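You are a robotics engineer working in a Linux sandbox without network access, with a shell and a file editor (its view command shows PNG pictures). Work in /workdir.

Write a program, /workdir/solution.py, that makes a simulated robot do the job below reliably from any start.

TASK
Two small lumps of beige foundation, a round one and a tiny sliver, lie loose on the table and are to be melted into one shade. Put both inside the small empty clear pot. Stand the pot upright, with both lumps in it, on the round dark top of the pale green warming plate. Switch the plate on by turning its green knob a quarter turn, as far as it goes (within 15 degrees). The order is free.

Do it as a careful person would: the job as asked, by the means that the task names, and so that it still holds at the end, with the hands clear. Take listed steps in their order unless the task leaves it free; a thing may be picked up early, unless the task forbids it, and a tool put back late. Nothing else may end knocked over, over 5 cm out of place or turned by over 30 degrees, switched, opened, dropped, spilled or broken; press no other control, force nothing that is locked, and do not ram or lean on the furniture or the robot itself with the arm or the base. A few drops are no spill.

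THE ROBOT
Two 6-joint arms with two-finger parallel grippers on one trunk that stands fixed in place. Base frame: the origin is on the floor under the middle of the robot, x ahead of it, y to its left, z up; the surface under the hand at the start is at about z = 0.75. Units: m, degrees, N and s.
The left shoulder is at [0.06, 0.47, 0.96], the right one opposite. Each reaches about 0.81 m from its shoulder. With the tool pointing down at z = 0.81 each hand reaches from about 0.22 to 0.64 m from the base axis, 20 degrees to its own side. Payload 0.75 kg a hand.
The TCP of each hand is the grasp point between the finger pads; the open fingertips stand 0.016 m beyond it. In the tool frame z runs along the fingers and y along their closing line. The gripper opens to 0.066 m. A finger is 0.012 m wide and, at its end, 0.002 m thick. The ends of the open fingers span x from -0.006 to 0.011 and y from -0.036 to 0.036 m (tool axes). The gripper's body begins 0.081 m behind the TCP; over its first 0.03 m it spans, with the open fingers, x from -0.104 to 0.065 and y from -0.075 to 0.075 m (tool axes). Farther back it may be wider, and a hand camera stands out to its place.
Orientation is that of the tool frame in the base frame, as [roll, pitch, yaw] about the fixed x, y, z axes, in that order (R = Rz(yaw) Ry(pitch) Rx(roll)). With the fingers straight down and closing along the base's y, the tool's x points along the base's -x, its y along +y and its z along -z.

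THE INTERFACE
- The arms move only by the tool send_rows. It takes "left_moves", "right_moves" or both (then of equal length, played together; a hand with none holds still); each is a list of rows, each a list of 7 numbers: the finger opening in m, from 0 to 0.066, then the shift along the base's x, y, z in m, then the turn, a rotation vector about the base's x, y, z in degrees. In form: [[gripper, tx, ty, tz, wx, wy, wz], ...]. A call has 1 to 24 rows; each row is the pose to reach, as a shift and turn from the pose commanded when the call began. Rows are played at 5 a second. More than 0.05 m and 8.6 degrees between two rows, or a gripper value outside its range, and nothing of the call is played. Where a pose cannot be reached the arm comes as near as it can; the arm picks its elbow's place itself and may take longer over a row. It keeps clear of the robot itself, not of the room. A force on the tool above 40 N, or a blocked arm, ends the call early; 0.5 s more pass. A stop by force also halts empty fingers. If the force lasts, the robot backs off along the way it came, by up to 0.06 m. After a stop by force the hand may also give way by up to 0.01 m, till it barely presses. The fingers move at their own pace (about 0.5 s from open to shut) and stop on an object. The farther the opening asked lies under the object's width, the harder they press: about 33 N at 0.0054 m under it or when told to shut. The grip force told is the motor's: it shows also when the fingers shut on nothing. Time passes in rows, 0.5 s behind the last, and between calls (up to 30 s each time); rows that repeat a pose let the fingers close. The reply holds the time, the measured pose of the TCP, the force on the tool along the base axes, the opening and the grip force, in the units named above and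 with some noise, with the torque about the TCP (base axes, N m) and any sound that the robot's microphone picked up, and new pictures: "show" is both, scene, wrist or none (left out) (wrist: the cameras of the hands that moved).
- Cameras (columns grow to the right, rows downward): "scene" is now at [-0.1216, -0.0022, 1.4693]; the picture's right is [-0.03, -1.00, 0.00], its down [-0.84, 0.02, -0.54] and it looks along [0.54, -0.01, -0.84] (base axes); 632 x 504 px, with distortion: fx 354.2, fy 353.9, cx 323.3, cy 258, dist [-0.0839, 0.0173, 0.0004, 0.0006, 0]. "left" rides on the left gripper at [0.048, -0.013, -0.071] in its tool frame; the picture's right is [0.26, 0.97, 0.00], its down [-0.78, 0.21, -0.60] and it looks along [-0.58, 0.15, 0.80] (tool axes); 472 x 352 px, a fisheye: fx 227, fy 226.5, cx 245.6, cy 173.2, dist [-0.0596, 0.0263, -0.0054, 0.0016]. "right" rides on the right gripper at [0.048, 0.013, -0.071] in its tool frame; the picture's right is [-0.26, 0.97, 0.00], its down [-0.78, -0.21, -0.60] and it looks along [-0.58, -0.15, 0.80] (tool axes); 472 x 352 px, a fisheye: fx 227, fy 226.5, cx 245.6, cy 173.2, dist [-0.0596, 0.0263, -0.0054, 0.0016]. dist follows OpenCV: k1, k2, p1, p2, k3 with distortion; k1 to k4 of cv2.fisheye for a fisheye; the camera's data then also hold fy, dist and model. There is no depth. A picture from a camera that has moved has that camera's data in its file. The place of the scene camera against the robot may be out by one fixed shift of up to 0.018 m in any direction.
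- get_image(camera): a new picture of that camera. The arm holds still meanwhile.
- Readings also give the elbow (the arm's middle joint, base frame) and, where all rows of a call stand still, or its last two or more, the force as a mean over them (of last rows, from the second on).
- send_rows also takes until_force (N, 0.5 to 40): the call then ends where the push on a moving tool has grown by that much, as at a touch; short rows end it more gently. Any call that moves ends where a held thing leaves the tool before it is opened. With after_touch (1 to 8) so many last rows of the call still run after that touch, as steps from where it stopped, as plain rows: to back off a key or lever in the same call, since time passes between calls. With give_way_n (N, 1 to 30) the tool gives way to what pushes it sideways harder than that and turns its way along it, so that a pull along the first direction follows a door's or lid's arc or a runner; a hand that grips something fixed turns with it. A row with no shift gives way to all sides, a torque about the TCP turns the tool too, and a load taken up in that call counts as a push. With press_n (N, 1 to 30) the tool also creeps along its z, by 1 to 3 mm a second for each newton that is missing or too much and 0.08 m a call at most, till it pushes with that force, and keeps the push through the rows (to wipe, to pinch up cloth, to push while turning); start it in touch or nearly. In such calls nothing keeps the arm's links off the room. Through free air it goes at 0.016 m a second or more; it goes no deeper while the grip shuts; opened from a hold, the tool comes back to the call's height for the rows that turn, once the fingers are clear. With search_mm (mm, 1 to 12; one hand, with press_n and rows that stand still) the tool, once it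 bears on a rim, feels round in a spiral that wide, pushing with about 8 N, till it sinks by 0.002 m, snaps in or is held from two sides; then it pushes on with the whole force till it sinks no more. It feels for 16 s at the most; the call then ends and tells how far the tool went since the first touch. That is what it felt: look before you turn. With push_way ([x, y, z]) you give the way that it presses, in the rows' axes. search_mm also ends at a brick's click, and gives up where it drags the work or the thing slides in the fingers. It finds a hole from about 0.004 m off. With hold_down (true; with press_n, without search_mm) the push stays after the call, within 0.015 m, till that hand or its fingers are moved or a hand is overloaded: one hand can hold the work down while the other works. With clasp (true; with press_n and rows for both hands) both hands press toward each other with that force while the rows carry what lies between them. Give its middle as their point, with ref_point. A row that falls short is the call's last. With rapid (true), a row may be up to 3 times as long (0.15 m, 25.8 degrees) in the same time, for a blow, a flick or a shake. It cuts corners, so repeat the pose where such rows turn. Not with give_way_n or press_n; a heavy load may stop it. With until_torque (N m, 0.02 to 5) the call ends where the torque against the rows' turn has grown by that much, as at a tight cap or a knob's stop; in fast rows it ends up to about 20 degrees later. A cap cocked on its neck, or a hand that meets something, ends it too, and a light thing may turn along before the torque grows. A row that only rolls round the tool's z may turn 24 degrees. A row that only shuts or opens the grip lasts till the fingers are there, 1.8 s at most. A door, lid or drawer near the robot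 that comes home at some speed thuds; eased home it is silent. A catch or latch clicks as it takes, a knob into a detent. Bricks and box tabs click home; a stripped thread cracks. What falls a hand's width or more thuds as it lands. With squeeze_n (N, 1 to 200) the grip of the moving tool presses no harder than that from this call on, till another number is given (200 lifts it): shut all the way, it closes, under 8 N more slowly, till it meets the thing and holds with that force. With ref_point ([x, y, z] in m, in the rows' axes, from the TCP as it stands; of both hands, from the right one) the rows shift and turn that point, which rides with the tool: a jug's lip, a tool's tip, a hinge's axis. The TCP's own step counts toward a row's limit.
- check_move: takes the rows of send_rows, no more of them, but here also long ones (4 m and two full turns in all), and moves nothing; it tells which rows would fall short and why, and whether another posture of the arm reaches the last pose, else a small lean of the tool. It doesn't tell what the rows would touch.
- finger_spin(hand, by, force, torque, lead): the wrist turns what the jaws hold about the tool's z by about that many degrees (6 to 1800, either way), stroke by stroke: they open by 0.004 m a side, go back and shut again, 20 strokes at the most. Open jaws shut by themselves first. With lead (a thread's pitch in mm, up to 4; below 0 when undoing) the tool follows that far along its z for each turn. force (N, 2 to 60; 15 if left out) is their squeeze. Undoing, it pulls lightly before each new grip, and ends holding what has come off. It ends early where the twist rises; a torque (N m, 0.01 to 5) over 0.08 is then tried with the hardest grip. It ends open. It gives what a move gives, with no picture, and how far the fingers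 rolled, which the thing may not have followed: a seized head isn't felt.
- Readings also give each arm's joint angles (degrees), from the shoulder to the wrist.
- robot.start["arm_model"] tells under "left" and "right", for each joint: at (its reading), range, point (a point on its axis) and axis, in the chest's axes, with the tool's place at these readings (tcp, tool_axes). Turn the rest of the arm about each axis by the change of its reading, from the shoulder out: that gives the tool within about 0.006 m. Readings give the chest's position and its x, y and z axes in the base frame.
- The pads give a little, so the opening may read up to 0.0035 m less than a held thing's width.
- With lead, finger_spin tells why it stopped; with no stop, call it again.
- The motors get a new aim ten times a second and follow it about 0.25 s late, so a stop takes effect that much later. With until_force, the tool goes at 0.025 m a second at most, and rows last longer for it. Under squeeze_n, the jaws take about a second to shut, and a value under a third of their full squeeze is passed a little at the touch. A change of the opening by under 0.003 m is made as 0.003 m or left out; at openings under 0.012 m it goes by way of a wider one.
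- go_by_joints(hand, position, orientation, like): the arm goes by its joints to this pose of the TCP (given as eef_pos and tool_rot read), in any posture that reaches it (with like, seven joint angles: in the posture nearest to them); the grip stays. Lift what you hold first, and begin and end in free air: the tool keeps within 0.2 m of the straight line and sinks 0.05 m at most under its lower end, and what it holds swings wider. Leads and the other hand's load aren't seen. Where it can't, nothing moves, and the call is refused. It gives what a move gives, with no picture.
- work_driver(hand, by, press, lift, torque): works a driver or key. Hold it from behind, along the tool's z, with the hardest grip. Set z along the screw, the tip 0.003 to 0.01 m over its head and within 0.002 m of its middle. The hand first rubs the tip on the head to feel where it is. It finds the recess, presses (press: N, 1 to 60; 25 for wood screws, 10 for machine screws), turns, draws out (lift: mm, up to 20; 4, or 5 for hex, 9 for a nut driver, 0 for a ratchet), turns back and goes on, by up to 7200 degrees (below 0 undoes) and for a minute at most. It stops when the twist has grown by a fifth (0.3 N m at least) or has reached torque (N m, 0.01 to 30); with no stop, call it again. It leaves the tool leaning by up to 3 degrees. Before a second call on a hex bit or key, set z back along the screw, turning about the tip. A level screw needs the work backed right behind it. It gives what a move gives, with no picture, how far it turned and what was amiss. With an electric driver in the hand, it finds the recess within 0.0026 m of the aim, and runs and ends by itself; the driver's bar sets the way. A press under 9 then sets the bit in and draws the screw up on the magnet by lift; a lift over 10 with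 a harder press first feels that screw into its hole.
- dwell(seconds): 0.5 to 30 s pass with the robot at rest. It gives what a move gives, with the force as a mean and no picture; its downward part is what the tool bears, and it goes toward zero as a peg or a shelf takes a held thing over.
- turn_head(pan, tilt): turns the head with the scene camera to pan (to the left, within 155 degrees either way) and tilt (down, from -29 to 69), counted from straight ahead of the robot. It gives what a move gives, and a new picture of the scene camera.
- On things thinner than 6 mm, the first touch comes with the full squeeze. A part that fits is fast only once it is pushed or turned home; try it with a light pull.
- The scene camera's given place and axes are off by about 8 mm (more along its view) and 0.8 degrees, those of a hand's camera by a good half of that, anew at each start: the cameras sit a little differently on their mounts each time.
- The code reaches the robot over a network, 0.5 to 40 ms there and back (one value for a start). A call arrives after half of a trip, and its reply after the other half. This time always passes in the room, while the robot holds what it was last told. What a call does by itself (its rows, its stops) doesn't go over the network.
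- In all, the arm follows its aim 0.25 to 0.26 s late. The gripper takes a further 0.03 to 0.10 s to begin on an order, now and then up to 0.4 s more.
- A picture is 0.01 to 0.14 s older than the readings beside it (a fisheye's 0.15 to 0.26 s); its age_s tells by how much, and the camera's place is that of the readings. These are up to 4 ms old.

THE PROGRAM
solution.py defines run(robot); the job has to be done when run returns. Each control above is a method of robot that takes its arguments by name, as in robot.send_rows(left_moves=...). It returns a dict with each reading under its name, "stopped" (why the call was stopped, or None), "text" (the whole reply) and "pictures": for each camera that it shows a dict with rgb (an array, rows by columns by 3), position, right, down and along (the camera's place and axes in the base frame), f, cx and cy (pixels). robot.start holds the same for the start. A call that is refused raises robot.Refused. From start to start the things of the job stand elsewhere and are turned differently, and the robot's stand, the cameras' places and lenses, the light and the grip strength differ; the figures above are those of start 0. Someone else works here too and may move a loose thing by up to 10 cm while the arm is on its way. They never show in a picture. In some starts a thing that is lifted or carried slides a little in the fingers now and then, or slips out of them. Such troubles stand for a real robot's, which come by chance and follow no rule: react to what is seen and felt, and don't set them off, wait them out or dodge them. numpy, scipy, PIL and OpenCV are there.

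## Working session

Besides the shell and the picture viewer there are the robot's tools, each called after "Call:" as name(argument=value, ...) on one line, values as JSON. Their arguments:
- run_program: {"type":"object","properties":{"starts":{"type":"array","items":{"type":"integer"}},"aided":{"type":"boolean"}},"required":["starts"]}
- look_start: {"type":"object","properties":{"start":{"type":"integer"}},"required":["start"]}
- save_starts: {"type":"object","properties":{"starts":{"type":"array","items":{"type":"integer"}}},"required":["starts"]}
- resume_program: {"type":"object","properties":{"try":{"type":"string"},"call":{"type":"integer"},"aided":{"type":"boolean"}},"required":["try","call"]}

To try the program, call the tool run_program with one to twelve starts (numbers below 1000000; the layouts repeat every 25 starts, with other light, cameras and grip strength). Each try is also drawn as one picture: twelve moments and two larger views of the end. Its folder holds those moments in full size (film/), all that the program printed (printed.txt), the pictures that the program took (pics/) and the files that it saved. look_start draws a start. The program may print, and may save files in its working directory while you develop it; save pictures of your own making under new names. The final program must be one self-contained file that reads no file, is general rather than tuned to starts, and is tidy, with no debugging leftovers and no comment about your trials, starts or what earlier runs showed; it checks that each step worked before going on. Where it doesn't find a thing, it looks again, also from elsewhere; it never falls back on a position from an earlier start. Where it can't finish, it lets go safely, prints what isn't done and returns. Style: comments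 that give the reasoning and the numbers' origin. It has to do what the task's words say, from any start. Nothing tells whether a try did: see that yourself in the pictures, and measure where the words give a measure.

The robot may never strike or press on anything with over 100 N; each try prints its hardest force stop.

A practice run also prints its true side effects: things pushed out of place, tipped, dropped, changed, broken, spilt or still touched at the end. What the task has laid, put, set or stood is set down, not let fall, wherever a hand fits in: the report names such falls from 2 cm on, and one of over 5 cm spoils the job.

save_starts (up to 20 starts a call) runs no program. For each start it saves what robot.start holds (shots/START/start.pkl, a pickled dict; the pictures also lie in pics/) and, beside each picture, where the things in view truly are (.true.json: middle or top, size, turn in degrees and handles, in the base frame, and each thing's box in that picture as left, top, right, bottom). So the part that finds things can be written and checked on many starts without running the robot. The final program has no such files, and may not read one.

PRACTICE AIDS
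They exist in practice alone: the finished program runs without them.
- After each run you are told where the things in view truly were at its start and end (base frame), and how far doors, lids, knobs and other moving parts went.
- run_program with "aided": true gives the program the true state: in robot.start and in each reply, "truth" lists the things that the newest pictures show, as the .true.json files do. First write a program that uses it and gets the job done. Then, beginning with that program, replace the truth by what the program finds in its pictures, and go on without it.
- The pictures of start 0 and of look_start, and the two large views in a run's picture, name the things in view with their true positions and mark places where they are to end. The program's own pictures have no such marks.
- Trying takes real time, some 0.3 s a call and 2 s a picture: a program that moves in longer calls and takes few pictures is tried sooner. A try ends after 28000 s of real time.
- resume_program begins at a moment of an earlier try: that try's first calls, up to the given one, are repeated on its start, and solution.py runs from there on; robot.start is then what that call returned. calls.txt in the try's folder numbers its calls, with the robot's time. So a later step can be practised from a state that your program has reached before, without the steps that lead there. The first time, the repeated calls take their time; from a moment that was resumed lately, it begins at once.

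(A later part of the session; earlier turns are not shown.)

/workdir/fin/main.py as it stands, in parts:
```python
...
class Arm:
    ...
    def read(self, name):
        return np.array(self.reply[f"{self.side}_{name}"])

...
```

```bash
cd /workdir && sed -n 330,720p fin/main.py
```

```text
    light = np.log(view.from_above(blur(view.grey, sigma), points) + 20)
    inner, rim, outer = (on_ring(light, ring) for ring in rings)
    sides = np.minimum(inner, outer)
    glassy = (sides > np.log(0.5 * view.white + 20)) & (sides - rim < 0.6)
    votes = np.clip((sides - rim) / 0.05, -0.3, 1) * glassy
    if filled:  # a lump hides the ring where it touches it, and has to be on the inner side
        beige = view.from_above(view.warm, points) > 0.04
        votes[on_ring(beige, rings[0])] = 0.75
        votes[on_ring(beige, rings[2])] = -1
    return peaks(votes.mean(0), grid, 4)


def pot_model(view, foot):
    """Points, from the pot's foot, where dark lines should (weight > 0) or should not show."""
    sight = view.place - foot
    near, slant = heading(sight), np.hypot(*sight[:2]) / np.linalg.norm(sight)
    parts = [(circle(0.0127, 0.0155, 40), 1.0),  # the upper and lower edge of the neck
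             (circle(0.0129, 0.013, 40), 0.6),
             (circle(0.0145, 0.0005, 20, near, 140), 2.5 * slant ** 2),  # the base, seen aslant
             (circle(0.020, 0.018, 20, near + 180, 200), -1.0),  # table behind and before it
             (circle(0.020, -0.002, 20, near, 200), -1.0)]
    weights = np.concatenate([np.full(len(points), weight) for points, weight in parts])
    return np.vstack([points for points, _ in parts]), weights / weights[weights > 0].sum()


def fit_pot(view, guess):
    """The pot's foot on the table to about 1 mm, from a guess within 5 mm."""
    scale = view.pixels_per_mm(guess)
    grey, width = blur(view.grey, 0.7), max(int(5 * scale) | 1, 5)  # its lines are under 5 mm wide
    brush = cv2.getStructuringElement(cv2.MORPH_ELLIPSE, (width, width))
    plain = cv2.morphologyEx(grey, cv2.MORPH_CLOSE, brush)
    # The root and the cap let faint lines count beside strong ones; dark areas are fingers.
    lines = blur(np.sqrt(np.clip((plain - grey) / (plain + 20), 0, 0.2)) * (plain > 70), scale / 2)
    for radius in (0.005, 0.002):
        model, weights = pot_model(view, guess)
        guess, _ = best_fit(view, lambda foot: sample(lines, view.project(foot + model)) @ weights,
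                            guess, radius, 0.001)
    return at_height(view.to_level(guess + RIM_H * UP, TABLE + RIM_H), TABLE)


def find_plate(view):
    """(disc, knob) for a dark disc of the right size with green at the knob's distance, or None."""
    points = GRID + (DISC_Z - TABLE) * UP
    light = view.from_above(np.log(view.grey + 20), points)
    rise = on_ring(light, (DISC_R + 0.006) / CELL) - on_ring(light, (DISC_R - 0.005) / CELL)
    green = blur(view.green, 1.3)
    best, found = 0.0015, None
    # The lower quartile asks for an edge all round but for a quarter, which may be hidden.
    for contrast, disc in peaks(np.percentile(rise, 25, axis=0), points, 8):
        knobs = disc + circle(KNOB_TO_DISC, KNOB_Z - DISC_Z, 90)
        greens = sample(green, view.project(knobs + KNOB_H / 2 * UP))
        score = min(contrast, 0.2) * greens.max()  # from 20 % contrast on, the green decides
        if score > best and greens.max() > 0.013:
            best, found = score, (disc, knobs[np.argmax(greens)])
    return found


def fit_cylinder(view, guess, radius, height, search):
    """The foot of a dark upright cylinder near guess, and how well its outline fits (0 to 1)."""
    slope = np.array(np.gradient(np.log(blur(view.grey, 1.0) + 20))[::-1])
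    slope /= np.linalg.norm(slope, axis=0) + 0.06  # all edges well above the grain count alike
    for _ in range(2):
        near = heading(view.place - guess)
        side = np.linspace(0, height, 2 + int(6 * height / radius))[1:-1, None] * UP
        model = np.vstack([circle(radius, 0, 24, near, 180),
                           radius * along(near + 90) + side,
                           circle(radius, height, 24, near + 180, 180),
                           radius * along(near - 90) + side[::-1]])
        outline = view.project(guess + model)
        normal = (np.roll(outline, 1, 0) - np.roll(outline, -1, 0)) @ [[0, -1], [1, 0]]
        normal /= np.linalg.norm(normal, axis=1, keepdims=True)

        def brightening(foot):
            pixels = view.project(foot + model)
            return sum(sample(slope[i], pixels) @ normal[:, i] for i in (0, 1)) / len(model)

        step = 0.0015 / view.pixels_per_mm(guess)  # 1.5 pixels
        guess, quality = best_fit(view, brightening, guess, search, step)
        search = 2 * step
    return guess, quality


def pointer_heading(view, knob):
    """Where the white line on the knob's top points: the ray brighter than 2 mm to either side."""
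    angles = np.arange(0, 360, 2.0)
    out, side = np.array([along(a) for a in angles]), np.array([along(a + 90) for a in angles])
    rays = knob + KNOB_H * UP + np.linspace(0.002, 0.009, 12)[:, None, None] * out
    grey = np.array([sample(view.grey, view.project(rays + shift * side))
                     for shift in np.linspace(-0.003, 0.003, 25)])
    ridge = grey[8:-8] - np.maximum(grey[:-16], grey[16:])
    score = np.sqrt(np.clip(ridge, 0, None)).mean(1).max(0)
    return angles[np.argmax(ndimage.gaussian_filter1d(score, 3, mode="wrap"))]


def finger_corner(view, corner):
    """The pixel of a dark fingertip's corner (given in tool axes) against the white table."""
    guess = view.project(view.tcp + view.tool @ corner)
    behind = corner + [0, np.sign(corner[1]) * 0.002, -0.01]  # 10 mm up the finger
    outward = guess - view.project(view.tcp + view.tool @ behind)
    pixels = guess + np.mgrid[-30:30:0.25, -30:30:0.25].transpose(1, 2, 0)  # 13 mm each way
    grey = sample(view.grey, pixels)
    finger = pixels[largest(grey < np.percentile(grey, [2, 75]).mean())]
    reach = finger @ outward / np.linalg.norm(outward)
    return finger[reach > reach.max() - 0.5].mean(0)


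# --------------------------------------------------------------------------------------- arm

class Arm:
    """One arm, moved to about a millimetre in spite of its soft joints.

    Its joints are waist, shoulder, elbow, forearm roll, wrist pitch and wrist roll. An aim is
    [x, y, z, turn, dip]: the place of the fingertips, the hand's heading from the line shoulder
    -> fingertips, and how far the fingers point below level. They always close along a level line.
    """

    def __init__(self, robot, side):
        self.robot, self.side, self.reply = robot, side, robot.start
        model = robot.start["arm_model"][side]
        points = np.vstack([np.array(model["point"])[[1, 3, 5]], model["tcp"]])
        self.shoulder = points[0] + robot.start["chest position"]
        self.upper, self.fore, self.hand = np.linalg.norm(np.diff(points, axis=0), axis=1)
        self.offsets = np.zeros(6)  # true less read joint angles
        self.lift = 0.0  # true less computed height
        self.camera_shift = np.zeros(3)  # true less given place of the camera, in tool axes
        self.lag_error = np.zeros((2, 6))  # learnt on the way, for joints turning forth and back
        self.gap = OPEN
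        self.command = self.aim = None

    # Kinematics.

    def forward(self, q):
        """The TCP and the tool's axes at these joint angles."""
        upper = rot_z(q[0]) @ rot_y(q[1])
        fore = upper @ rot_y(q[2])
        tool = fore @ rot_z(q[3]) @ rot_y(q[4]) @ rot_z(q[5])
        links = self.upper * upper[:, 2] + self.fore * fore[:, 2] + self.hand * tool[:, 2]
        return self.shoulder + links, tool

    def inverse(self, tcp, tool):
        """Joint angles for a pose, with the elbow up and the forearm rolled under 90 degrees."""
        wrist = tcp - self.hand * tool[:, 2] - self.shoulder
        cos = (wrist @ wrist - self.upper ** 2 - self.fore ** 2) / (2 * self.upper * self.fore)
        elbow = np.arccos(np.clip(cos, -1, 1))
        waist = np.arctan2(wrist[1], wrist[0])
        lean = (np.arctan2(np.hypot(*wrist[:2]), wrist[2])
                - np.arctan2(self.fore * np.sin(elbow), self.upper + self.fore * np.cos(elbow)))
        rest = (rot_z(waist) @ rot_y(lean + elbow)).T @ tool
        twist = wrap(np.arctan2(rest[1, 2], rest[0, 2]), np.pi)
        rest = rot_z(-twist) @ rest
        return np.array([waist, lean, elbow, twist,
                         np.arctan2(rest[0, 2], rest[2, 2]), np.arctan2(rest[1, 0], rest[1, 1])])

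    def bearing(self, point):
        return heading(point[:2] - self.shoulder[:2])

    def axes(self, aim):
        return (rot_z((self.bearing(aim) + aim[3]) * DEG) @ rot_y((aim[4] - 90) * DEG)
                @ np.diag([-1.0, 1.0, -1.0]))

    def joints(self, aim):
        """The joint readings at which the fingertips truly are at the aim."""
        tool = self.axes(aim)
        return self.inverse(aim[:3] - tool @ TIP - self.lift * UP, tool) - self.offsets

    def steepest(self, point, turn=0, elbow=48):
        """The steepest dip that leaves the elbow bent this far; a flatter hand reaches farther.

        Near full stretch the arm follows rows badly, so a good bend is kept where reach allows.
        """
        dips = np.arange(90, 24, -1.0)
        bends = np.array([self.joints(np.r_[point, turn, dip])[2] / DEG for dip in dips])
        return float(np.interp(elbow, np.maximum.accumulate(bends), dips))

    # Readings.

    def read(self, name):
        return np.array(self.reply[f"{self.side}_{name}"])

    def read_pose(self):
        tool = Rotation.from_euler("xyz", self.read("tool_rot"), degrees=True)
        return self.read("eef_pos"), tool.as_matrix()

    def read_joints(self):
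        """The joint readings as forward takes them.

        By arm_model the third of the seven is no joint, the left arm mirrors the right one, and
        the upper arm is cranked by 11.23 degrees. The read pose is ten times finer than the
        read angles, so it gives the first three unless the arm is near full stretch.
        """
        s = -1 if self.side == "left" else 1
        q = np.delete(self.read("joint angles"), 2) * [s, 1, 1, s, 1, s]
        q[1:3] += [11.23, -11.23]
        if q[2] > 45:
            q[:3] = self.inverse(*self.read_pose())[:3] / DEG
        return q * DEG

    def corrected(self, q, tcp, tool):
        """A read pose with the calibration applied."""
        (p0, r0), (p1, r1) = self.forward(q), self.forward(q + self.offsets)
        return tcp + p1 - p0 + self.lift * UP, r1 @ r0.T @ tool

    def pose(self):
        """The true place of the fingertips and the tool's axes."""
        tcp, tool = self.corrected(self.read_joints(), *self.read_pose())
        return tcp + tool @ TIP, tool

    def tip(self):
        return self.pose()[0]

    def opening(self):
        return float(self.read("finger_gap"))

    def look(self):
        return HandView(self.robot.get_image(camera=self.side)["pictures"][self.side], self)

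    # Motion.

    def anchor(self, command, **options):
        """Command a pose outright. Rows count from the commanded pose, so that has to be known."""
        tcp, tool = self.forward(command)
        orientation = Rotation.from_matrix(tool).as_euler("xyz", degrees=True)
        self.reply = self.robot.go_by_joints(hand=self.side, position=tcp.tolist(),
                                             orientation=orientation.tolist(), **options)
        self.command = command

    def park(self):
        """Go high in front of the shoulder, out of the head camera's view of the work."""
        self.aim = np.array([0.28, self.shoulder[1], TABLE + 0.29, 0, 90])
        self.anchor(self.joints(self.aim))

    def adopt(self):
        """Take the present pose as the aim from which the next move starts."""
        tip, tool = self.pose()
        facing = heading(tool[:, 1]) - 90
        dip = np.arctan2(-tool[2, 2], tool[:, 2] @ along(facing)) / DEG
        self.aim = np.r_[tip, wrap(facing - self.bearing(tip)), dip]

    def lag(self, q, way=0):
        """Read less commanded angle of joints that turn forth (way 1), back (-1) or rest (0).

        Friction stops each joint short, and shoulder and elbow also sag with the lever of the
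        arm's weight. The figures are this arm's own, from its readings at the end of slow moves.
        """
        tcp, tool = self.forward(q)
        sag = 0.3 + 4.7 * apart(tcp - 0.15 * tool[:, 2], self.shoulder)
        forth, back = self.lag_error + DEG * np.array([
            [-0.15, 0.1 * sag, -0.1, -0.1, -0.15, -0.1],
            [0.15, sag, 0.25 + 0.7 * np.sin(q[1] + q[2]), 0.1, 0.4, 0.1]])
        rest = forth + (back - forth) * [0.5, 0.36, 0.46, 0.5, 0.5, 0.5]
        return rest + (np.where(way > 0, forth, back) - rest) * np.abs(way)

    def rows(self, commands):
        p0, r0 = self.forward(self.command)
        return {f"{self.side}_moves": [
            np.r_[self.gap, p - p0, Rotation.from_matrix(r @ r0.T).as_rotvec() / DEG].tolist()
            for p, r in map(self.forward, commands)]}

    def allows(self, aim):
        """Whether the robot's own limits let the hand get to the aim."""
        path = np.linspace(self.command, self.joints(aim), 13)[1:]
        return "fall short" not in self.robot.check_move(**self.rows(path))["text"]

    def send(self, commands, **options):
        """Play joint commands, cut to send_rows' limits of 0.05 m, 8.6 degrees and 24 rows."""
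        steps = []
        for first, last in zip([self.command, *commands], commands):
            (p0, r0), (p1, r1) = self.forward(first), self.forward(last)
            count = 1 + int(max(np.linalg.norm(p1 - p0) / 0.045,
                                Rotation.from_matrix(r1 @ r0.T).magnitude() / (8 * DEG)))
            steps += list(np.linspace(first, last, count + 1)[1:])
        while steps:
            part, steps = steps[:24], steps[24:]
            self.reply = self.robot.send_rows(**self.rows(part), **options)
            self.command = part[-1]
            stop = self.reply["stopped"] or "out of reach" * ("out of reach" in self.reply["text"])
            if stop:
                q = self.read_joints()
                self.anchor(q - self.lag(q), like=self.read("joint angles").tolist())
                # A lump is held so lightly that the gripper may report it lost while it is not.
                # The move goes on then, and the next picture decides.
                if "left the tool" not in stop or self.gap == 0:
                    self.adopt()
                    raise Setback(f"a move ended early: {stop}")
                steps = part[np.argmin(np.abs(part - self.command).sum(1)):] + steps

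    def follow(self, path, free=True):
        """Lead the joints through a path, each commanded ahead by its lag.

        The last row takes the lead back, so that no joint creeps on. In free air, a share of
        the remaining miss corrects the lag for the moves to come.
        """
        least = DEG * np.array([0.06, 0.06, 0.09, 0.25, 0.15, 0.25])  # some 0.5 mm at the fingers
        way, last, commands = np.zeros(6), self.read_joints(), []
        for q in path:
            moves = np.abs(q - last) > least
            way, last = np.where(moves, np.sign(q - last), way), np.where(moves, q, last)
            commands.append(q - self.lag(q, way))
        self.send(commands + [commands[-1]] * 2 + [path[-1] - self.lag(path[-1])])
        if free:
            miss = np.clip(self.read_joints() - path[-1], -0.4 * DEG, 0.4 * DEG)
            self.lag_error = np.clip(self.lag_error + 0.4 * miss * [way > 0, way < 0], -DEG, DEG)

    def move(self, point, turn=None, dip=None, elbow=None, step=0.03, fine=False, free=True):
        """Take the fingertips straight to a point, by step and 6 degrees a row, easing in.

        With elbow, the dip is the steepest for that bend all the way. With fine, the move is
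        touched up until it is within 1.2 mm sideways and 0.7 mm in height.
        """
        turn, dip = self.aim[3] if turn is None else turn, self.aim[4] if dip is None else dip
        way = np.r_[point, turn, dip] - self.aim
        n = 1 + int(max(np.linalg.norm(way[:3]) / step, np.abs(way[3:]).max() / 6))
        aims = [self.aim + way * row / n for row in (*range(1, n), n - 0.4, n - 0.1, n)]
        if elbow:
            aims = [np.r_[aim[:4], self.steepest(aim[:3], aim[3], elbow)] for aim in aims]
        self.follow([self.joints(aim) for aim in aims], free)
        self.aim = aims[-1]
        for _ in range(4 if fine else 0):
            miss = self.tip() - point
            if np.hypot(*miss[:2]) < 0.0012 and abs(miss[2]) < 0.0007:
                break
            self.follow([self.joints(self.aim)], free)

    def rise(self, z, step=0.03):
        self.move(at_height(self.aim, max(z, self.aim[2])), step=step)

    def grip(self, gap, squeeze=200):
        """Move the fingers and give the opening that they reach; a squeeze of 200 is no limit."""
        self.gap = gap
        self.send([self.command] * 3, squeeze_n=squeeze)
        return self.opening()

    def touch_down(self):
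        """Lower the hand until it bears on something, and give the fingertips' height there.

        Friction drowns a light touch in the force reading. So the shoulder alone goes down, by
        1.5 mm a step, and the touch is where four steps no longer gain the depth of one.
        """
        q, shoulder = self.read_joints(), np.array([0, 1, 0, 0, 0, 0])
        heights = [self.tip()[2]]
        while len(heights) < 6 or heights[-5] - heights[-1] > 0.0015:
            if heights[0] - heights[-1] > 0.025:
                self.adopt()
                raise Setback("nothing was felt under the hand")
            q = q + shoulder * 0.0015 / apart(self.aim, self.shoulder)
            self.send([q - self.lag(q, shoulder)])
            heights.append(self.tip()[2])
        q = self.read_joints()
        self.send([q - self.lag(q)])  # stop pressing
        self.aim[2] = heights[-1]
        return heights[-1]

    def fold(self):
        """Bend a stretched arm again, the shoulder first so that the hand keeps off the table.

        One joint moves at a time, the other biased the opposite way: near full stretch the
        friction of the two together reads as 40 N on the tool and stops the move.
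        """
        q = self.read_joints()
        if q[2] < 46 * DEG:
            self.swing(1, q[1] - 0.7 * (50 * DEG - q[2]), [0, 0, -0.15 * DEG, 0, 0, 0])
            self.swing(2, 50 * DEG, [0, 0.15 * DEG, 0, 0, 0, 0])
            self.adopt()

    def swing(self, joint, angle, bias):
        for _ in range(3):
            path = np.tile(self.read_joints(), (12, 1))
            path[:, joint] = np.linspace(path[0, joint], angle, 13)[1:]
            with contextlib.suppress(Setback):
                return self.follow(path + bias, free=False)
        raise Setback("the arm is held back")


# --------------------------------------------------------------------------------------- job

class Job:
    """What is known of the table, how far the job has got, and its steps."""

    # A held lump shows at least this much between the fingers: about half of its smallest side.
    IN_FINGERS = {"sliver": 8, "round": 60}

    def __init__(self, robot):
        self.robot = robot
        self.arms = [Arm(robot, side) for side in ("left", "right")]
        self.arm = None
        self.scene_shift = np.zeros(3)  # true less given place of the head camera
        self.sightings = []  # (name, place) by the head camera, the likeliest first
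        self.room = None  # for each cell of GRID, the distance to clutter or the table's edge
        self.places = {}  # where the lumps and the pot were last seen
        self.sliver_heading = 0.0
        self.disc = self.knob = None
```

```bash
cd /workdir && sed -n 720,1100p fin/main.py
```

```text
        self.disc = self.knob = None
        self.plate_shift = np.zeros(3)  # how far the work at the knob has moved the disc
        self.content = np.zeros(3)  # the middle of what is in the pot, from the pot's foot
        self.held = None
        self.handled, self.in_pot = set(), set()
        self.calibrated = self.switched_on = self.on_plate = False

    def attempt(self):
        """Do whatever is still to be done."""
        self.withdraw()
        self.survey()
        if not self.calibrated:
            self.calibrate()
        if not self.switched_on:
            self.switch_on()
        if not self.on_plate:
            self.fill_pot()
            self.put_pot_on_plate()
        self.check()

    def undone(self):
        return ([f"the {name} lump is not in the pot" for name in LUMPS if name not in self.in_pot]
                + ["the pot is not on the plate"] * (not self.on_plate)
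                + ["the plate is not switched on"] * (not self.switched_on))

    # Finding things.

    def survey(self):
        """Look over the table with the head camera: ahead, and aside if something is missing."""
        for arm in [self.arm] if self.arm else self.arms:
            arm.park()
        wanted = set(LUMPS) - self.in_pot if self.in_pot else {*LUMPS, "pot"}
        self.sightings, plate = [], None
        for pan in (0, 22, -22):
            view = View(self.robot.turn_head(pan=pan, tilt=50)["pictures"]["scene"])
            view.place += self.scene_shift
            bare = bare_table(view)
            self.sightings += self.candidates(view, bare)
            if pan == 0:
                self.map_room(bare)
            plate = plate or find_plate(view)
            if plate and wanted <= {name for name, _ in self.sightings}:
                break
        # The hand camera's finer places stand unless a thing has moved by more than the head
        # camera may be out: 25 mm near the robot, 35 mm as far off as the plate.
        for name, place in self.sightings:
            if name not in self.places or not self.sighted(self.places[name], 0.025):
                self.places[name] = place
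        if plate and (not self.switched_on or apart(plate[0], self.disc) > 0.035):
            self.disc, self.knob = plate
            self.switched_on = False  # so that the hand measures it and tries its knob
        if self.disc is None:
            raise NotFound("the warming plate is not to be seen")
        self.arm = self.arm or min(self.arms, key=lambda arm: apart(arm.shoulder, self.disc))

    def candidates(self, view, bare):
        """What may be a lump or the pot. Look-alikes sit in the clutter, so open table counts."""
        openness = ndimage.uniform_filter(bare * 1.0, 45)  # the bare share of a 9 cm square
        # Both kinds are ranked by their margin over the score that clutter and grain reach.
        ranked = [(lump.clear * openness[cell(lump.place)] - 0.45, self.identify(lump), lump.place)
                  for lump in find_lumps(view)]
        ranked += [(score * min(openness[cell(place)] / 0.6, 1) - 0.42, "pot", place)
                   for score, place in find_rims(view, GRID)]
        ranked.sort(key=lambda candidate: -candidate[0])
        return [(name, place) for margin, name, place in ranked if margin > 0]

    def map_room(self, bare):
        """Map the free table. The job's own things, with 16 mm of shade and blur, count as free."""
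        for name, place in self.sightings:
            radius = POT_R if self.in_pot else RADIUS[name]  # a filled pot is sighted as its lump
            bare = bare | (np.linalg.norm((GRID - place)[..., :2], axis=-1) < radius + 0.016)
        free = ndimage.binary_closing(bare, iterations=2)
        self.room = CELL * ndimage.distance_transform_edt(free)

    def sighted(self, place, within):
        return any(apart(place, seen) < within for _, seen in self.sightings)

    def identify(self, lump):
        """Which lump this is. A sliver that was pinched and lost may be large, but stays narrow."""
        flattened = "sliver" in self.handled - self.in_pot and lump.size[0] < 0.013
        return "sliver" if flattened else lump.kind

    def in_reach(self, place):
        """Whether the hand, pointing steeply down, gets there and stays clear of the trunk."""
        return place[0] > 0.22 and 0.25 < apart(place, self.arm.shoulder) < 0.7

    def free_spots(self, room):
        """Places in reach, 1 cm apart, that have this much room."""
        return list(filter(self.in_reach, GRID[::5, ::5][self.room[::5, ::5] >= room]))

    def go_above(self, place, z, turn=0, beyond=0.0):
        """Stand over a place, or a little beyond it, where the fingers hide less of it."""
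        arm = self.arm
        point = at_height(place, z) + beyond * along(arm.bearing(place) + turn)
        if arm.aim[2] < z - 0.02:
            arm.rise(z)
        arm.move(point, turn, arm.steepest(point, turn))

    def spot(self, view, name, near, within=0.15):
        """A thing's place in a hand camera's view, or None. Someone may have moved it by 10 cm."""
        if name == "pot":
            span = np.arange(-within - 0.02, within + 0.02, 0.001)
            filled = "round" in self.handled and self.held is None
            for score, place in find_rims(view, table_grid(near[0] + span, near[1] + span), filled):
                # Right where it is expected a part of the rim will do: the fingers hide the rest.
                off = apart(place, near)
                if off < within and score > (0.25 if off < 0.008 else 0.42):
                    return fit_pot(view, place)
            return None
        lumps = [lump for lump in find_lumps(view)
                 if self.identify(lump) == name and apart(lump.place, near) < within
                 and not (self.in_pot and apart(lump.place, self.places["pot"]) < POT_R)]
        if not lumps:
            return None
        lump = max(lumps, key=lambda lump: lump.clear - 3 * apart(lump.place, near))
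        if name == "sliver":
            # Its long axis, less the smear of its 6 mm height along the line of sight.
            outline = view.on_level(lump.pixels, lump.place[2])[:, :2]
            sight = view.place - lump.place
            smear = 0.006 * sight[:2] / sight[2]
            spread = np.cov(outline.T) - np.outer(smear, smear) / 12
            self.sliver_heading = heading(np.linalg.eigh(spread)[1][:, 1])
        return lump.place

    def locate(self, name, z=TRAVEL_Z):
        """Stand over a thing and measure its place; if it is not there, search the table for it.

        The search goes to the head camera's other sightings, then round the last known place
        (or the middle of the free table) in rings whose views overlap. With a lump in the hand
        it keeps to the inner ring.
        """
        home = self.places.get(name)
        if home is None:
            home = max(self.free_spots(0), key=lambda p: self.room[cell(p)])
        rings = [p for p in home + np.vstack([circle(0.08, 0, 5), circle(0.17, 0, 9)])
                 if self.room[cell(p)] > 0.015]
        others = [place for _, place in sorted(self.sightings, key=lambda s: s[0] != name)[:4]]
        for place in filter(self.in_reach, [home] + (rings[:5] if self.held else others + rings)):
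            for _ in range(3):  # a place counts once it is measured from right above
                height = z if apart(place, home) < 0.03 else max(z, CARRY_Z)
                self.go_above(place, height, beyond=0.015)
                view = self.arm.look()
                expected, place = place, self.spot(view, name, place)
                if place is None or not self.in_reach(place):
                    break
                if apart(place, expected) < 0.012:
                    self.places[name] = place
                    return view
        raise NotFound(f"nowhere to be found: {name}")

    # Calibration.

    def calibrate(self):
        """Bring the hand camera, the arm and the head camera to agree on the round lump."""
        sighting = next((place for name, place in self.sightings if name == "round"), None)
        self.locate("round", HIGH_Z)
        self.calibrate_camera(self.places["round"])
        measured = self.calibrate_joints(self.places["round"])
        if sighting is not None:
            self.scene_shift += at_height(measured - sighting, 0)
            self.places = {}
            self.survey()
            if not self.sighted(measured, 0.006):
                self.scene_shift[:] = 0
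                raise Setback("the round lump has moved during the calibration")
        self.places["round"], self.calibrated = measured, True

    def calibrate_camera(self, place):
        """Shift the hand camera on its mount until it shows the open fingertips where they are.

        They need plain table behind them, so the hand turns until the fit is good to 2.5 pixels
        and within three times the stated error of the mount.
        """
        arm = self.arm
        half = arm.grip(OPEN) / 2
        corners = np.array([[0.009, side * half, TIP[2]] for side in (-1, 1)])  # next the camera

        def miss(shift, view, seen):
            arm.camera_shift = shift / 1000
            return (view.correct(arm).project(view.tcp + corners @ view.tool.T) - seen).ravel()

        for turn in (-40, -80, 0, 40, 80):
            self.go_above(place, TRAVEL_Z, turn * np.sign(arm.shoulder[1]))
            view = arm.look()
            seen = [finger_corner(view, corner) for corner in corners]
            fit = optimize.least_squares(miss, np.zeros(3), args=(view, seen))
            good = np.abs(fit.fun).max() < 2.5 and np.linalg.norm(fit.x) < 15
            arm.camera_shift = fit.x / 1000 if good else np.zeros(3)
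            if good:
                return
        print("The fingertips do not show clearly; the hand camera's given place is used.")

    def calibrate_joints(self, place):
        """Fit the joint offsets to seven views of the round lump, and give the lump's place."""
        arm, sights = self.arm, []

        def stance(turn, dip, distance):
            dip = min(dip, arm.steepest(place + distance * UP, turn))
            return np.r_[place - distance * arm.axes(np.r_[place, turn, dip])[:, 2], turn, dip]

        arm.grip(0.04)
        for turn, dip, distance in ((-70, 90, 0.06), (-60, 62, 0.1), (0, 62, 0.1), (60, 62, 0.1),
                                    (70, 90, 0.06), (0, 90, 0.12), (0, 90, 0.03)):
            aim = stance(turn, dip, distance)
            if arm.joints(aim)[2] < 44 * DEG:  # too near full stretch
                aim = stance(turn / 2, dip, distance)
            arm.move(aim[:3], *aim[3:])
            view = arm.look()
            sights += [(view, lump.pixels.mean(0)) for lump in find_lumps(view)
                       if lump.kind == "round" and apart(lump.place, place) < 0.035][:1]

        # The unknowns: five offsets (the waist's acts alike on camera and fingers and does no
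        # harm), the height, and the lump's shift, in degrees and mm. A view is good to 0.6 mm.
        # The prior puts most of the stated 2 to 6 degrees into the small joints of the wrist.
        def miss(x):
            arm.offsets, arm.lift = np.r_[0, x[:5]] * DEG, x[5] / 1000
            lump = place + np.r_[x[6:], 0] / 1000
            errors = [(view.correct(arm).project(lump) - pixel) / view.pixels_per_mm(lump)
                      for view, pixel in sights]
            prior = (x[:6] - [-0.7, 0, 0, 0, 0, 0]) / [0.8, 0.6, 2.5, 1.5, 1.5, 3]
            return np.r_[np.ravel(errors) / 0.6, prior]

        x = optimize.least_squares(miss, np.zeros(8), loss="soft_l1", f_scale=2).x
        if len(sights) < 5 or np.sqrt(np.mean(miss(x) ** 2)) > 2.5:
            arm.offsets, arm.lift = np.zeros(6), 0.0
            raise Setback("the views of the round lump do not agree")
        return place + np.r_[x[6:], 0] / 1000

    # The plate and its knob.

    def switch_on(self):
        """Turn the knob, stroke by stroke, until it shows a quarter turn and goes no farther."""
        arm = self.arm
        arm.grip(0.036)  # 8 mm to spare on either side of the knob
        turned = self.view_plate()
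        # The hand can work a knob up to 0.715 m from the shoulder and serve a disc up to
        # 0.745 m. A pulled plate swings round behind its knob. Where that would turn the knob
        # back, the disc is drawn in before the strokes; otherwise after them.
        swings_back = wrap(heading(self.disc - self.knob) - arm.bearing(self.knob)) > 0
        self.draw_plate(max(apart(self.knob, arm.shoulder) - 0.715,
                            (apart(self.disc, arm.shoulder) - 0.745) * swings_back))
        squeeze, at_stop = 12, False
        for _ in range(9):
            # A turned hand reaches less far, and the gripper's body needs a dip of 38 degrees to
            # clear the table. Aiming 15 degrees past the stop covers the give of joints and pads.
            widest = next((turn for turn in (32, 27, 22)
                           if arm.steepest(self.knob_grip(turn), turn, self.knob_elbow()) > 37), 17)
            first = 2 + np.clip(105 - turned, 12, widest - 2)
            before, turned = turned, self.work_knob(first, 2, squeeze)
            stroke = first - arm.aim[3]
            at_stop = turned > 80 and before + stroke > 102
            if at_stop:
                break
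            if turned - before < stroke / 2:  # the knob slips in the fingers
                squeeze = min(2 * squeeze, 33)
        self.draw_plate(apart(self.disc, arm.shoulder) - 0.745)
        arm.fold()
        if not at_stop:
            raise Setback(f"the knob stands at {turned:.0f} degrees")
        self.switched_on = True

    def view_plate(self):
        """Measure the plate from above, aslant so that the knob shows its side as well."""
        arm = self.arm
        point = at_height(self.knob, HIGH_Z) - 0.03 * along(arm.bearing(self.knob))
        if arm.aim[2] < HIGH_Z - 0.01:
            arm.rise(HIGH_Z)
        arm.move(point, 0, min(arm.steepest(point, 0, self.knob_elbow()), 70))
        return self.measure_plate(0.05)

    def measure_plate(self, search):
        """Find knob and disc within search of their last places; give how far the knob is on."""
        view = self.arm.look()
        knob, quality = fit_cylinder(view, self.knob, KNOB_R, KNOB_H, search)
        green = sample(view.green, view.project(knob + circle(0.005, 0.005, 12))).mean()
        if quality < 0.4 or green < 0.012:  # the knob gives some 0.65 and 0.04
            raise Setback("the knob is not where it was")
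        disc = self.fit_disc(view, self.disc + knob - self.knob, 0.016)
        if abs(apart(knob, disc) - KNOB_TO_DISC) > 0.012:
            raise Setback("the disc is not beside the knob")
        # Both stand on the housing, so the mean of their fitted heights is the better depth.
        level = (knob[2] + disc[2]) / 2
        self.knob = view.to_level(knob, level)
        facing = heading(view.to_level(disc, level) - self.knob)
        self.disc = self.knob + KNOB_TO_DISC * along(facing) + DISC_H * UP
        return wrap(facing + POINTER_OFF - pointer_heading(view, knob))

    @staticmethod
    def fit_disc(view, face, search):
        foot, quality = fit_cylinder(view, face - DISC_H * UP, DISC_R, DISC_H, search)
        if quality < 0.25:  # some 0.55 in the open; fingers and pot may hide half of its edge
            raise Setback("the warming plate is not where it was")
        return foot

    def knob_elbow(self):
        """The elbow's bend for work at the knob: the usual one, or 32 to 38 degrees far out.

        Under 30 the arm no longer follows rows, and the shoulder's range ends at a lean of 81.
        """
        arm = self.arm
        if arm.steepest(self.knob_grip(32), 32) > 65:
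            return 48
        point = self.knob_grip(2)
        for elbow in (32, 34, 36):
            if arm.joints(np.r_[point, 2, arm.steepest(point, 2, elbow)])[1] < 80 * DEG:
                return elbow
        return 38

    def knob_grip(self, turn):
        """Where the fingertips go to have the knob's axis in the pads, 4 mm over the housing."""
        dip = self.arm.steepest(self.knob, turn, 34)
        return self.grasp_point(self.knob + 0.004 * UP, turn, dip, 0.007)

    def work_knob(self, first, last, squeeze, pull=0.0):
        """Grip the knob at one turn of the hand, take it to another, let go and read it."""
        arm, elbow, stood = self.arm, self.knob_elbow(), self.disc
        arm.move(self.knob_grip(first) + 0.035 * UP, first, elbow=elbow)
        self.measure_plate(0.015)  # from the very posture of the grip, whose errors then cancel
        arm.move(self.knob_grip(first) + 0.015 * UP, elbow=elbow, step=0.01)
        arm.move(self.knob_grip(first), elbow=elbow, step=0.006, fine=True)
        if abs(arm.grip(0, squeeze) - 2 * KNOB_R) > 0.004:
            raise Setback("the fingers did not close on the knob")
        shift = pull * along(arm.bearing(self.knob))
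        self.knob, self.disc = self.knob - shift, self.disc - shift
        with contextlib.suppress(Setback):  # a stop by force only ends this stroke
            arm.move(self.knob_grip(last), last, elbow=elbow, step=0.004, free=False)
        arm.grip(0.036)
        arm.move(arm.aim[:3] + 0.06 * UP, elbow=elbow, step=0.015)
        try:
            return self.measure_plate(0.02)
        finally:
            self.plate_shift += self.disc - stood

    def draw_plate(self, distance):
        """Slide a plate that is out of reach nearer, but well within 5 cm of where it stood."""
        distance = min(distance, 0.041 - np.hypot(*self.plate_shift[:2]))
        if distance > 0.008:
            self.work_knob(6, 6, 25, distance)

    # Picking up and setting down.

    def grasp_point(self, place, turn, dip, overlap):
        """Where the fingertips go to close on what stands at place, their lower edge level with it.

        Slanted fingers have to reach past it, by up to overlap, and their ends are 10 mm wide.
        """
        ahead = along(self.arm.bearing(place) + turn)
        return place + np.cos(dip * DEG) * (overlap * ahead + 0.005 * UP)

    def clearance(self, points, name):
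        """How far these points on the table are from everything but the named thing."""
        others = set(self.places) - self.in_pot - {name}
        return min([self.room[cell(p)] for p in points]
                   + [apart(p, self.places[o]) - RADIUS[o] for p in points for o in others])

    def finger_room(self, name, place, turn):
        finger = along(self.arm.bearing(place) + turn + 90) * (RADIUS[name] + 0.016)
        return self.clearance([place - finger, place + finger], name)

    def best_stance(self, name):
        """The turn and dip for picking a thing up: little turn, and room for the fingers.

        The sliver is taken end to end: it is soft and clings, and its ends touch the pads least.
        """
        arm, place = self.arm, at_height(self.places[name], TABLE)

        def cost(turn):
            askew = abs(wrap(arm.bearing(place) + turn + 90 - self.sliver_heading, 180))
            cramped = 1000 * max(0.022 - self.finger_room(name, place, turn), 0)
            return 0.2 * abs(turn) + askew * (name == "sliver") + 4 * cramped

        for turn in sorted(range(-90, 91, 10), key=cost):
            dip = arm.steepest(place + 0.03 * UP, turn)
            if dip > 45 and arm.allows(np.r_[place - 0.01 * UP, turn, dip]):
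                return turn, dip
        raise Setback(f"out of reach: {name}")

    def pick(self, name, turn, dip):
        """Pick a thing up, its place taken from a last look and the table's height from touch."""
        arm, place = self.arm, self.places[name]
```

```bash
cd /workdir && sed -n 1100,1460p fin/main.py
```

```text
        def over(height):
            overlap = 0.007 if name == "pot" else 0.004
            return self.grasp_point(at_height(place, TABLE + height), turn, dip, overlap)

        arm.grip(2 * RADIUS[name] + 0.018)
        arm.move(at_height(over(0), max(arm.aim[2], TRAVEL_Z)), turn, dip)
        arm.move(over(0.035))
        place = self.last_look(name)
        arm.move(over(0.022), step=0.01, fine=True)
        arm.move(over(0.005), step=0.008)
        table = arm.touch_down() - over(0)[2]
        if table > 0.009:
            raise Setback(f"a finger came down on something while picking up: {name}")
        if dip > 70:  # the posture of the fine work at the pot, for which the height is kept
            arm.lift, arm.aim[2], table = arm.lift - table, arm.aim[2] - table, 0

        if name == "pot":
            gap, squeeze = 0, 12
        else:
            patch = beige_at(arm.look(), place, RADIUS[name] + 0.007)
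            if area(patch) < 10:
                raise Setback(f"the {name} lump is not between the fingers")
            place, width = patch.mean(0), 4 * np.std(patch @ arm.pose()[1][:, 1])
            # The harder a lump is pinched, the flatter it gets and the more it clings. The sliver
            # yields even to the least squeeze, so it is held by a set bite of 3.5 mm.
            gap, squeeze = ((0.7 * width, 1.5) if name == "round"
                            else (np.clip(width - 0.0035, 0.003, 0.007), 200))
        arm.move(over(table + (0.0006 if name == "sliver" else 0.0012)), fine=True)
        self.places[name], self.held = place, name
        self.handled.add(name)
        arm.grip(gap, squeeze)

        if name == "pot":
            arm.move(over(table + 0.03), step=0.01)
            came_up = arm.opening() > POT_R
        else:
            arm.rise(LOW_Z, step=0.01)
            view = arm.look()
            came_up = self.beige_on_fingers(view) > self.IN_FINGERS[name]
            if name == "sliver" and not came_up:  # a finger can hide it: has it left the table?
                came_up = (area(beige_at(view, place, 0.007)) < 10
                           and self.spot(view, name, place, 0.05) is None)
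        if not came_up:
            self.held = None
            raise Setback(f"did not come up with the fingers: {name}")

    def last_look(self, name):
        """A thing's place as the hand sees it on its way down to pick it up."""
        view, place = self.arm.look(), self.places[name]
        if name == "pot" and "round" in self.in_pot and self.arm.aim[4] < 70:
            # Seen aslant, the rings of the filled pot are easily mixed up. So its place from
            # above stands if at least half of the round lump shows there.
            if area(beige_at(view, place + POT_H / 2 * UP, 0.01)) < 90:
                place = None
        else:
            place = self.spot(view, name, place, 0.012)
        if place is None:
            raise Setback(f"no longer in its place: {name}")
        return place

    def beige_on_fingers(self, view, radius=0.007):
        """The beige area within radius of a fingertip, at the finger that has more of it."""
        tip, tool = self.arm.pose()
        inset = radius - 0.009  # the circles reach 9 mm up the fingers and 9 mm into the gap
        half = max(self.arm.opening() / 2 + inset, 0)
        patches = [beige_at(view, tip + tool @ [0, side * half, inset], radius) for side in (-1, 1)]
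        if self.held == "sliver" and "round" in self.places and "round" not in self.in_pot:
            lump = self.places["round"]  # it may show on the table behind the fingers
            patches = [p[apart(view.to_level(p, lump[2]).T, lump) > 0.014] for p in patches]
        return max(map(area, patches))

    def carry(self, point):
        """Move a held thing, as low as what lies on the way allows."""
        arm = self.arm
        if min(self.room[cell(p)] for p in np.linspace(arm.aim[:3], point, 30)) < 0.02:
            arm.rise(CARRY_Z, step=0.015)
            arm.move(at_height(point, CARRY_Z), step=0.02)
        arm.move(point, step=0.02)

    def check_pot_held(self):
        if self.arm.opening() < POT_R:  # the fingers squeeze, so without the pot they shut
            raise Setback("the pot has slipped out of the fingers")

    def set_pot_down(self, place):
        """Lower the pot until it is felt to stand, and only then let go."""
        arm = self.arm
        self.check_pot_held()
        arm.move(self.grasp_point(place + 0.012 * UP, *arm.aim[3:], 0.007), step=0.008)
        self.check_pot_held()
        arm.touch_down()
        self.check_pot_held()
        arm.grip(0.048)
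        self.held, self.places["pot"] = None, place
        self.on_plate = apart(place, self.disc) < DISC_R
        arm.fold()
        arm.rise(place[2] + 0.07, step=0.015)

    def suits_pot(self, place, dip):
        """Whether the hand, in line with the arm and at this dip, can take the pot from there."""
        arm = self.arm
        low = 0.14 if dip < 55 else 0.05  # how far back the gripper is near the table
        behind = [place - d * along(arm.bearing(place)) for d in np.arange(0.04, low, 0.02)]
        return (self.finger_room("pot", place, 0) > 0.008 and self.clearance(behind, "pot") > 0.015
                and arm.allows(np.r_[at_height(place, TABLE - 0.008), 0, dip]))

    def shift_pot(self):
        """Take the pot to the nearest roomy spot that both a steep and a flat hand reach well."""
        arm, flat = self.arm, self.plate_stance()[1]
        spots = [p for p in self.free_spots(0.05) if self.clearance([p], "pot") > 0.05
                 and p[0] > 0.325 and 0.36 < apart(p, arm.shoulder) < 0.54]
        spots.sort(key=lambda p: apart(p, self.places["pot"]))
        spot = next((p for p in spots[:60:3] if self.suits_pot(p, flat)), None)
        if spot is None:
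            raise Setback("there is no room to move the pot to")
        turn, dip = self.best_stance("pot")
        self.pick("pot", turn, min(dip, arm.steepest(spot + 0.03 * UP, turn)))
        self.carry(at_height(spot, arm.aim[2]))
        self.set_pot_down(spot)

    # The lumps into the pot.

    def fill_pot(self):
        self.look_into_pot()
        for name in LUMPS:
            if name in self.in_pot:
                continue
            try:
                self.locate(name)
            except NotFound:
                if name == "round" or name not in self.handled:
                    raise
                # It can lie hidden under the round lump, so the rest of the job is still done.
                print("Not confirmed: the sliver has left the table but does not show in the pot.")
                self.in_pot.add(name)
                continue
            # An open finger ends 16 mm from a lump's middle and thickens toward the pot's height.
            if any(apart(self.places[lump], self.places["pot"]) < 0.048
                   for lump in {name, "round"} - self.in_pot):
                self.shift_pot()
                self.locate(name)
            self.pick(name, *self.best_stance(name))
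            self.put_into_pot()
            self.places[name] = self.places["pot"]
            expected = self.in_pot | {name}
            self.look_into_pot()
            self.settle_sliver()
            if self.in_pot != expected:
                raise Setback("a lump is not to be seen in the pot")

    def side_turn(self, place):
        """The widest turn at which the hand still points steeply down over a place."""
        point = at_height(place, LOW_Z)
        return next((turn for turn in (70, 55, 40) if self.arm.steepest(point, turn) > 65), 25)

    def look_into_pot(self):
        """Find the pot and see what is in it.

        One view cannot tell a lump inside the clear wall from one behind it. So lines of sight
        from three sides are crossed, each taken from the pot as that same picture shows it.
        """
        views = [self.locate("pot")]
        pot = self.places["pot"]
        if self.handled & set(LUMPS):
            for side in (-1, 1):
                self.go_above(pot, LOW_Z, side * self.side_turn(pot))
                views.append(self.arm.look())
            self.go_above(pot, TRAVEL_Z)
        lines, within, beside = [], 0, 0
        for view in views:
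            foot = fit_pot(view, pot)
            patch, wider = (beige_at(view, foot + POT_H / 2 * UP, r) for r in (0.017, 0.027))
            within, beside = max(within, area(patch)), max(beside, area(wider) - area(patch))
            if area(patch) > 3:  # the wall takes most of the colour of what is seen through it
                lines.append((view.place - foot, patch.mean(0) - foot))
        self.content = crossing(lines) if len(lines) > 1 else np.zeros(3)
        if len(lines) < 2 or np.hypot(*self.content[:2]) > POT_R:
            self.in_pot, self.content = set(), np.zeros(3)
        elif within > 150 and "round" in self.handled:
            # The round lump shows about 200 and the sliver 45. The one hides the other, which
            # has stayed in as long as nothing beige shows beside the pot.
            self.in_pot = {"round"} | (self.in_pot if beside < 6 else set())
        else:
            self.in_pot = {"sliver"}

    def mouth(self, depth):
        """Where the fingertips are this deep in the middle of the pot's mouth."""
        middle = self.places["pot"] + (POT_H - depth) * UP
        return self.grasp_point(middle, *self.arm.aim[3:], 0.004)

    def lower_to(self, point):
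        """Line up 12 mm over the pot's rim, then go straight down."""
        self.arm.move(at_height(point, TABLE + POT_H + 0.012), step=0.01, fine=True)
        self.arm.move(point, step=0.005, fine=True)

    def put_into_pot(self):
        # The fingers thicken upward. With the sliver they can open 3 mm deep in the empty pot;
        # with the round lump, or over it, only just above the rim.
        deep = self.held == "sliver" and not self.in_pot
        depth, dab = (0.003, 0.007) if deep else (-0.001, 0.001)
        for _ in range(3):
            view = self.locate("pot", LOW_Z)
            if self.held == "round" and self.beige_on_fingers(view) < self.IN_FINGERS["round"]:
                self.held = None
                raise Setback("the round lump has slipped out of the fingers")
            point = self.mouth(depth) - at_height(self.content, 0) / 4  # toward the free side
            self.lower_to(point)
            if self.spot(self.arm.look(), "pot", self.places["pot"], 0.006) is not None:
                break  # the pot is still there; if not, it is looked for again
        self.let_go(point, dab)

    def let_go(self, point, dab):
        """Open at a point. A lump that clings is pinched again and dabbed down until it stays."""
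        arm = self.arm
        pinch = 0.003 if self.held == "sliver" else arm.gap
        wide = max(arm.opening() + 0.0055, 0.0125)  # free of the lump, yet within the pot's mouth
        for tries in range(10):
            arm.grip(wide)
            if not self.clings(point):
                self.held = None
                return
            arm.grip(wide)
            self.lower_to(point)
            arm.grip(pinch - 0.0002 * tries)
            arm.move(point - dab * UP, step=0.004, free=False)
            arm.move(point, step=0.004, fine=True)
        raise Setback(f"the {self.held} lump clings to the fingers")

    def clings(self, point):
        """Lift the opened hand from a point and see whether the lump has come along."""
        arm, turn = self.arm, self.arm.aim[3]
        arm.rise(TABLE + POT_H + 0.012, step=0.01)
        self.go_above(point, LOW_Z, turn, beyond=0.008)
        if self.beige_on_fingers(arm.look()) > self.IN_FINGERS[self.held]:
            return True
        # Only wide open do both pads face the camera. Even a speck of beige counts then, if it
        # is still at the fingers when the hand has turned against the background.
        arm.grip(0.055)
        if self.beige_on_fingers(arm.look(), 0.011) < 2:
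            return False
        self.go_above(point, LOW_Z, turn - np.copysign(self.side_turn(point), turn), beyond=0.008)
        still_there = self.beige_on_fingers(arm.look(), 0.011) >= 2
        self.go_above(point, LOW_Z, turn)
        return still_there

    def settle_sliver(self):
        """Push down a sliver that hangs within 4 mm of the rim, where it could be knocked out."""
        arm = self.arm
        for _ in range(3):
            if self.in_pot != {"sliver"} or self.content[2] < POT_H - 0.004:
                return
            pot, side = self.places["pot"], heading(self.content)
            widest = self.side_turn(pot)
            # The shut fingers are a blade, which reaches the wall when it lies along the radius.
            self.go_above(pot, LOW_Z, np.clip(wrap(side - arm.bearing(pot), 180), -widest, widest))
            arm.grip(0.002)
            self.held = "sliver"
            self.lower_to(self.mouth(0.006) + 0.004 * along(side))
            self.lower_to(self.mouth(0.003))
            self.let_go(self.mouth(0.003), 0.007)
            self.look_into_pot()

    # The pot onto the plate.

    def plate_stance(self):
        """The point of the disc nearest its middle that the hand can serve, and the dip for it."""
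        arm = self.arm
        out = along(arm.bearing(self.disc))
        for short in np.arange(0, DISC_R - POT_R - 0.0025, 0.002):  # the pot stays wholly on it
            point = self.disc + (0.005 - short) * out
            dip = min(arm.steepest(point), arm.steepest(point + 0.045 * UP))
            if dip < 60:  # far out the arm stretches, with the same limits as at the knob
                dip = np.clip(arm.steepest(point, 0, 32), 38, 60)
            q = arm.joints(np.r_[point, 0, dip])
            if q[1] < 80.5 * DEG and q[2] > 30 * DEG:
                return self.disc - short * out, dip
        self.switched_on = False  # switch_on is what draws the plate nearer
        raise Setback("the warming plate is out of reach")

    def pot_dip(self):
        """The pot stays upright because the hand keeps this one dip from table to plate."""
        return min(self.plate_stance()[1], self.arm.steepest(self.places["pot"] + 0.06 * UP))

    def put_pot_on_plate(self):
        arm = self.arm
        if not self.suits_pot(self.places["pot"], self.pot_dip()):
            self.shift_pot()
            self.locate("pot")
        self.pick("pot", 0, self.pot_dip())
        place = self.plate_stance()[0]
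        arm.rise(CARRY_Z, step=0.015)
        arm.move(place + 0.045 * UP, step=0.015)
        if apart(self.fit_disc(arm.look(), self.disc, 0.012), self.disc) > 0.012:
            raise Setback("the warming plate has moved")
        self.set_pot_down(place)

    def check(self):
        """See that the filled pot stands on the disc and the knob is on, then clear the hand."""
        arm = self.arm
        arm.grip(0.048)
        turned = self.view_plate()
        patch = beige_at(arm.look(), at_height(self.places["pot"], self.disc[2] + POT_H / 2), 0.02)
        arm.fold()
        self.switched_on = turned > 80  # 75 is allowed, and the pointer is read to some 4 degrees
        self.on_plate = area(patch) > 60 and apart(patch.mean(0), self.disc) < DISC_R - POT_R
        if not self.on_plate:
            raise Setback("the filled pot is not to be seen on the plate")
        if not self.switched_on:
            raise Setback(f"the knob stands at {turned:.0f} degrees")
        arm.park()

    # After a setback.

    def withdraw(self):
        """Put down what is held, open the hand and take it up out of the way."""
        arm = self.arm
        if arm is None:
            return
        if self.held:
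            self.put_back()
        self.held = None
        arm.grip(max(arm.gap, 0.04))
        arm.fold()
        arm.rise(HIGH_Z)

    def put_back(self):
        """Set the held thing down where it was picked up."""
        arm, place = self.arm, at_height(self.places[self.held], TABLE)
        if self.held == "pot" and arm.opening() < POT_R:
            # It is lost: the search starts below the hand, and the sliver may have jumped out.
            self.places["pot"] = at_height(arm.tip(), TABLE)
            self.on_plate = apart(arm.tip(), self.disc) < DISC_R
            if self.on_plate:
                print("Not confirmed: that the sliver stayed in the pot as it fell on the plate.")
            else:
                self.in_pot.discard("sliver")
            return
        arm.fold()
        self.carry(place + 0.04 * UP)
        if self.held == "pot":
            self.set_pot_down(place)
        else:
            self.lower_to(place + 0.006 * UP)
            self.let_go(place + 0.006 * UP, 0.004)


def run(robot):
    job = Job(robot)
    # A ValueError comes from a fit that a picture has left with nothing to work on.
    mishaps = (Setback, robot.Refused, ValueError)
    for _ in range(12):
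        try:
            job.attempt()
            return
        except mishaps as mishap:
            print(f"Setback: {mishap}")
    with contextlib.suppress(*mishaps):
        job.withdraw()
    print("Not done:", "; ".join(job.undone()) or "the last check")
```

```bash
cd /workdir && cp fin/main.py solution.py && python -m pyflakes solution.py 2>&1 | head; python -c "import ast;ast.parse(open('solution.py').read())"; grep -n "open(\|pickle\|truth" solution.py
```

```text
python3.13: No module named pyflakes
```

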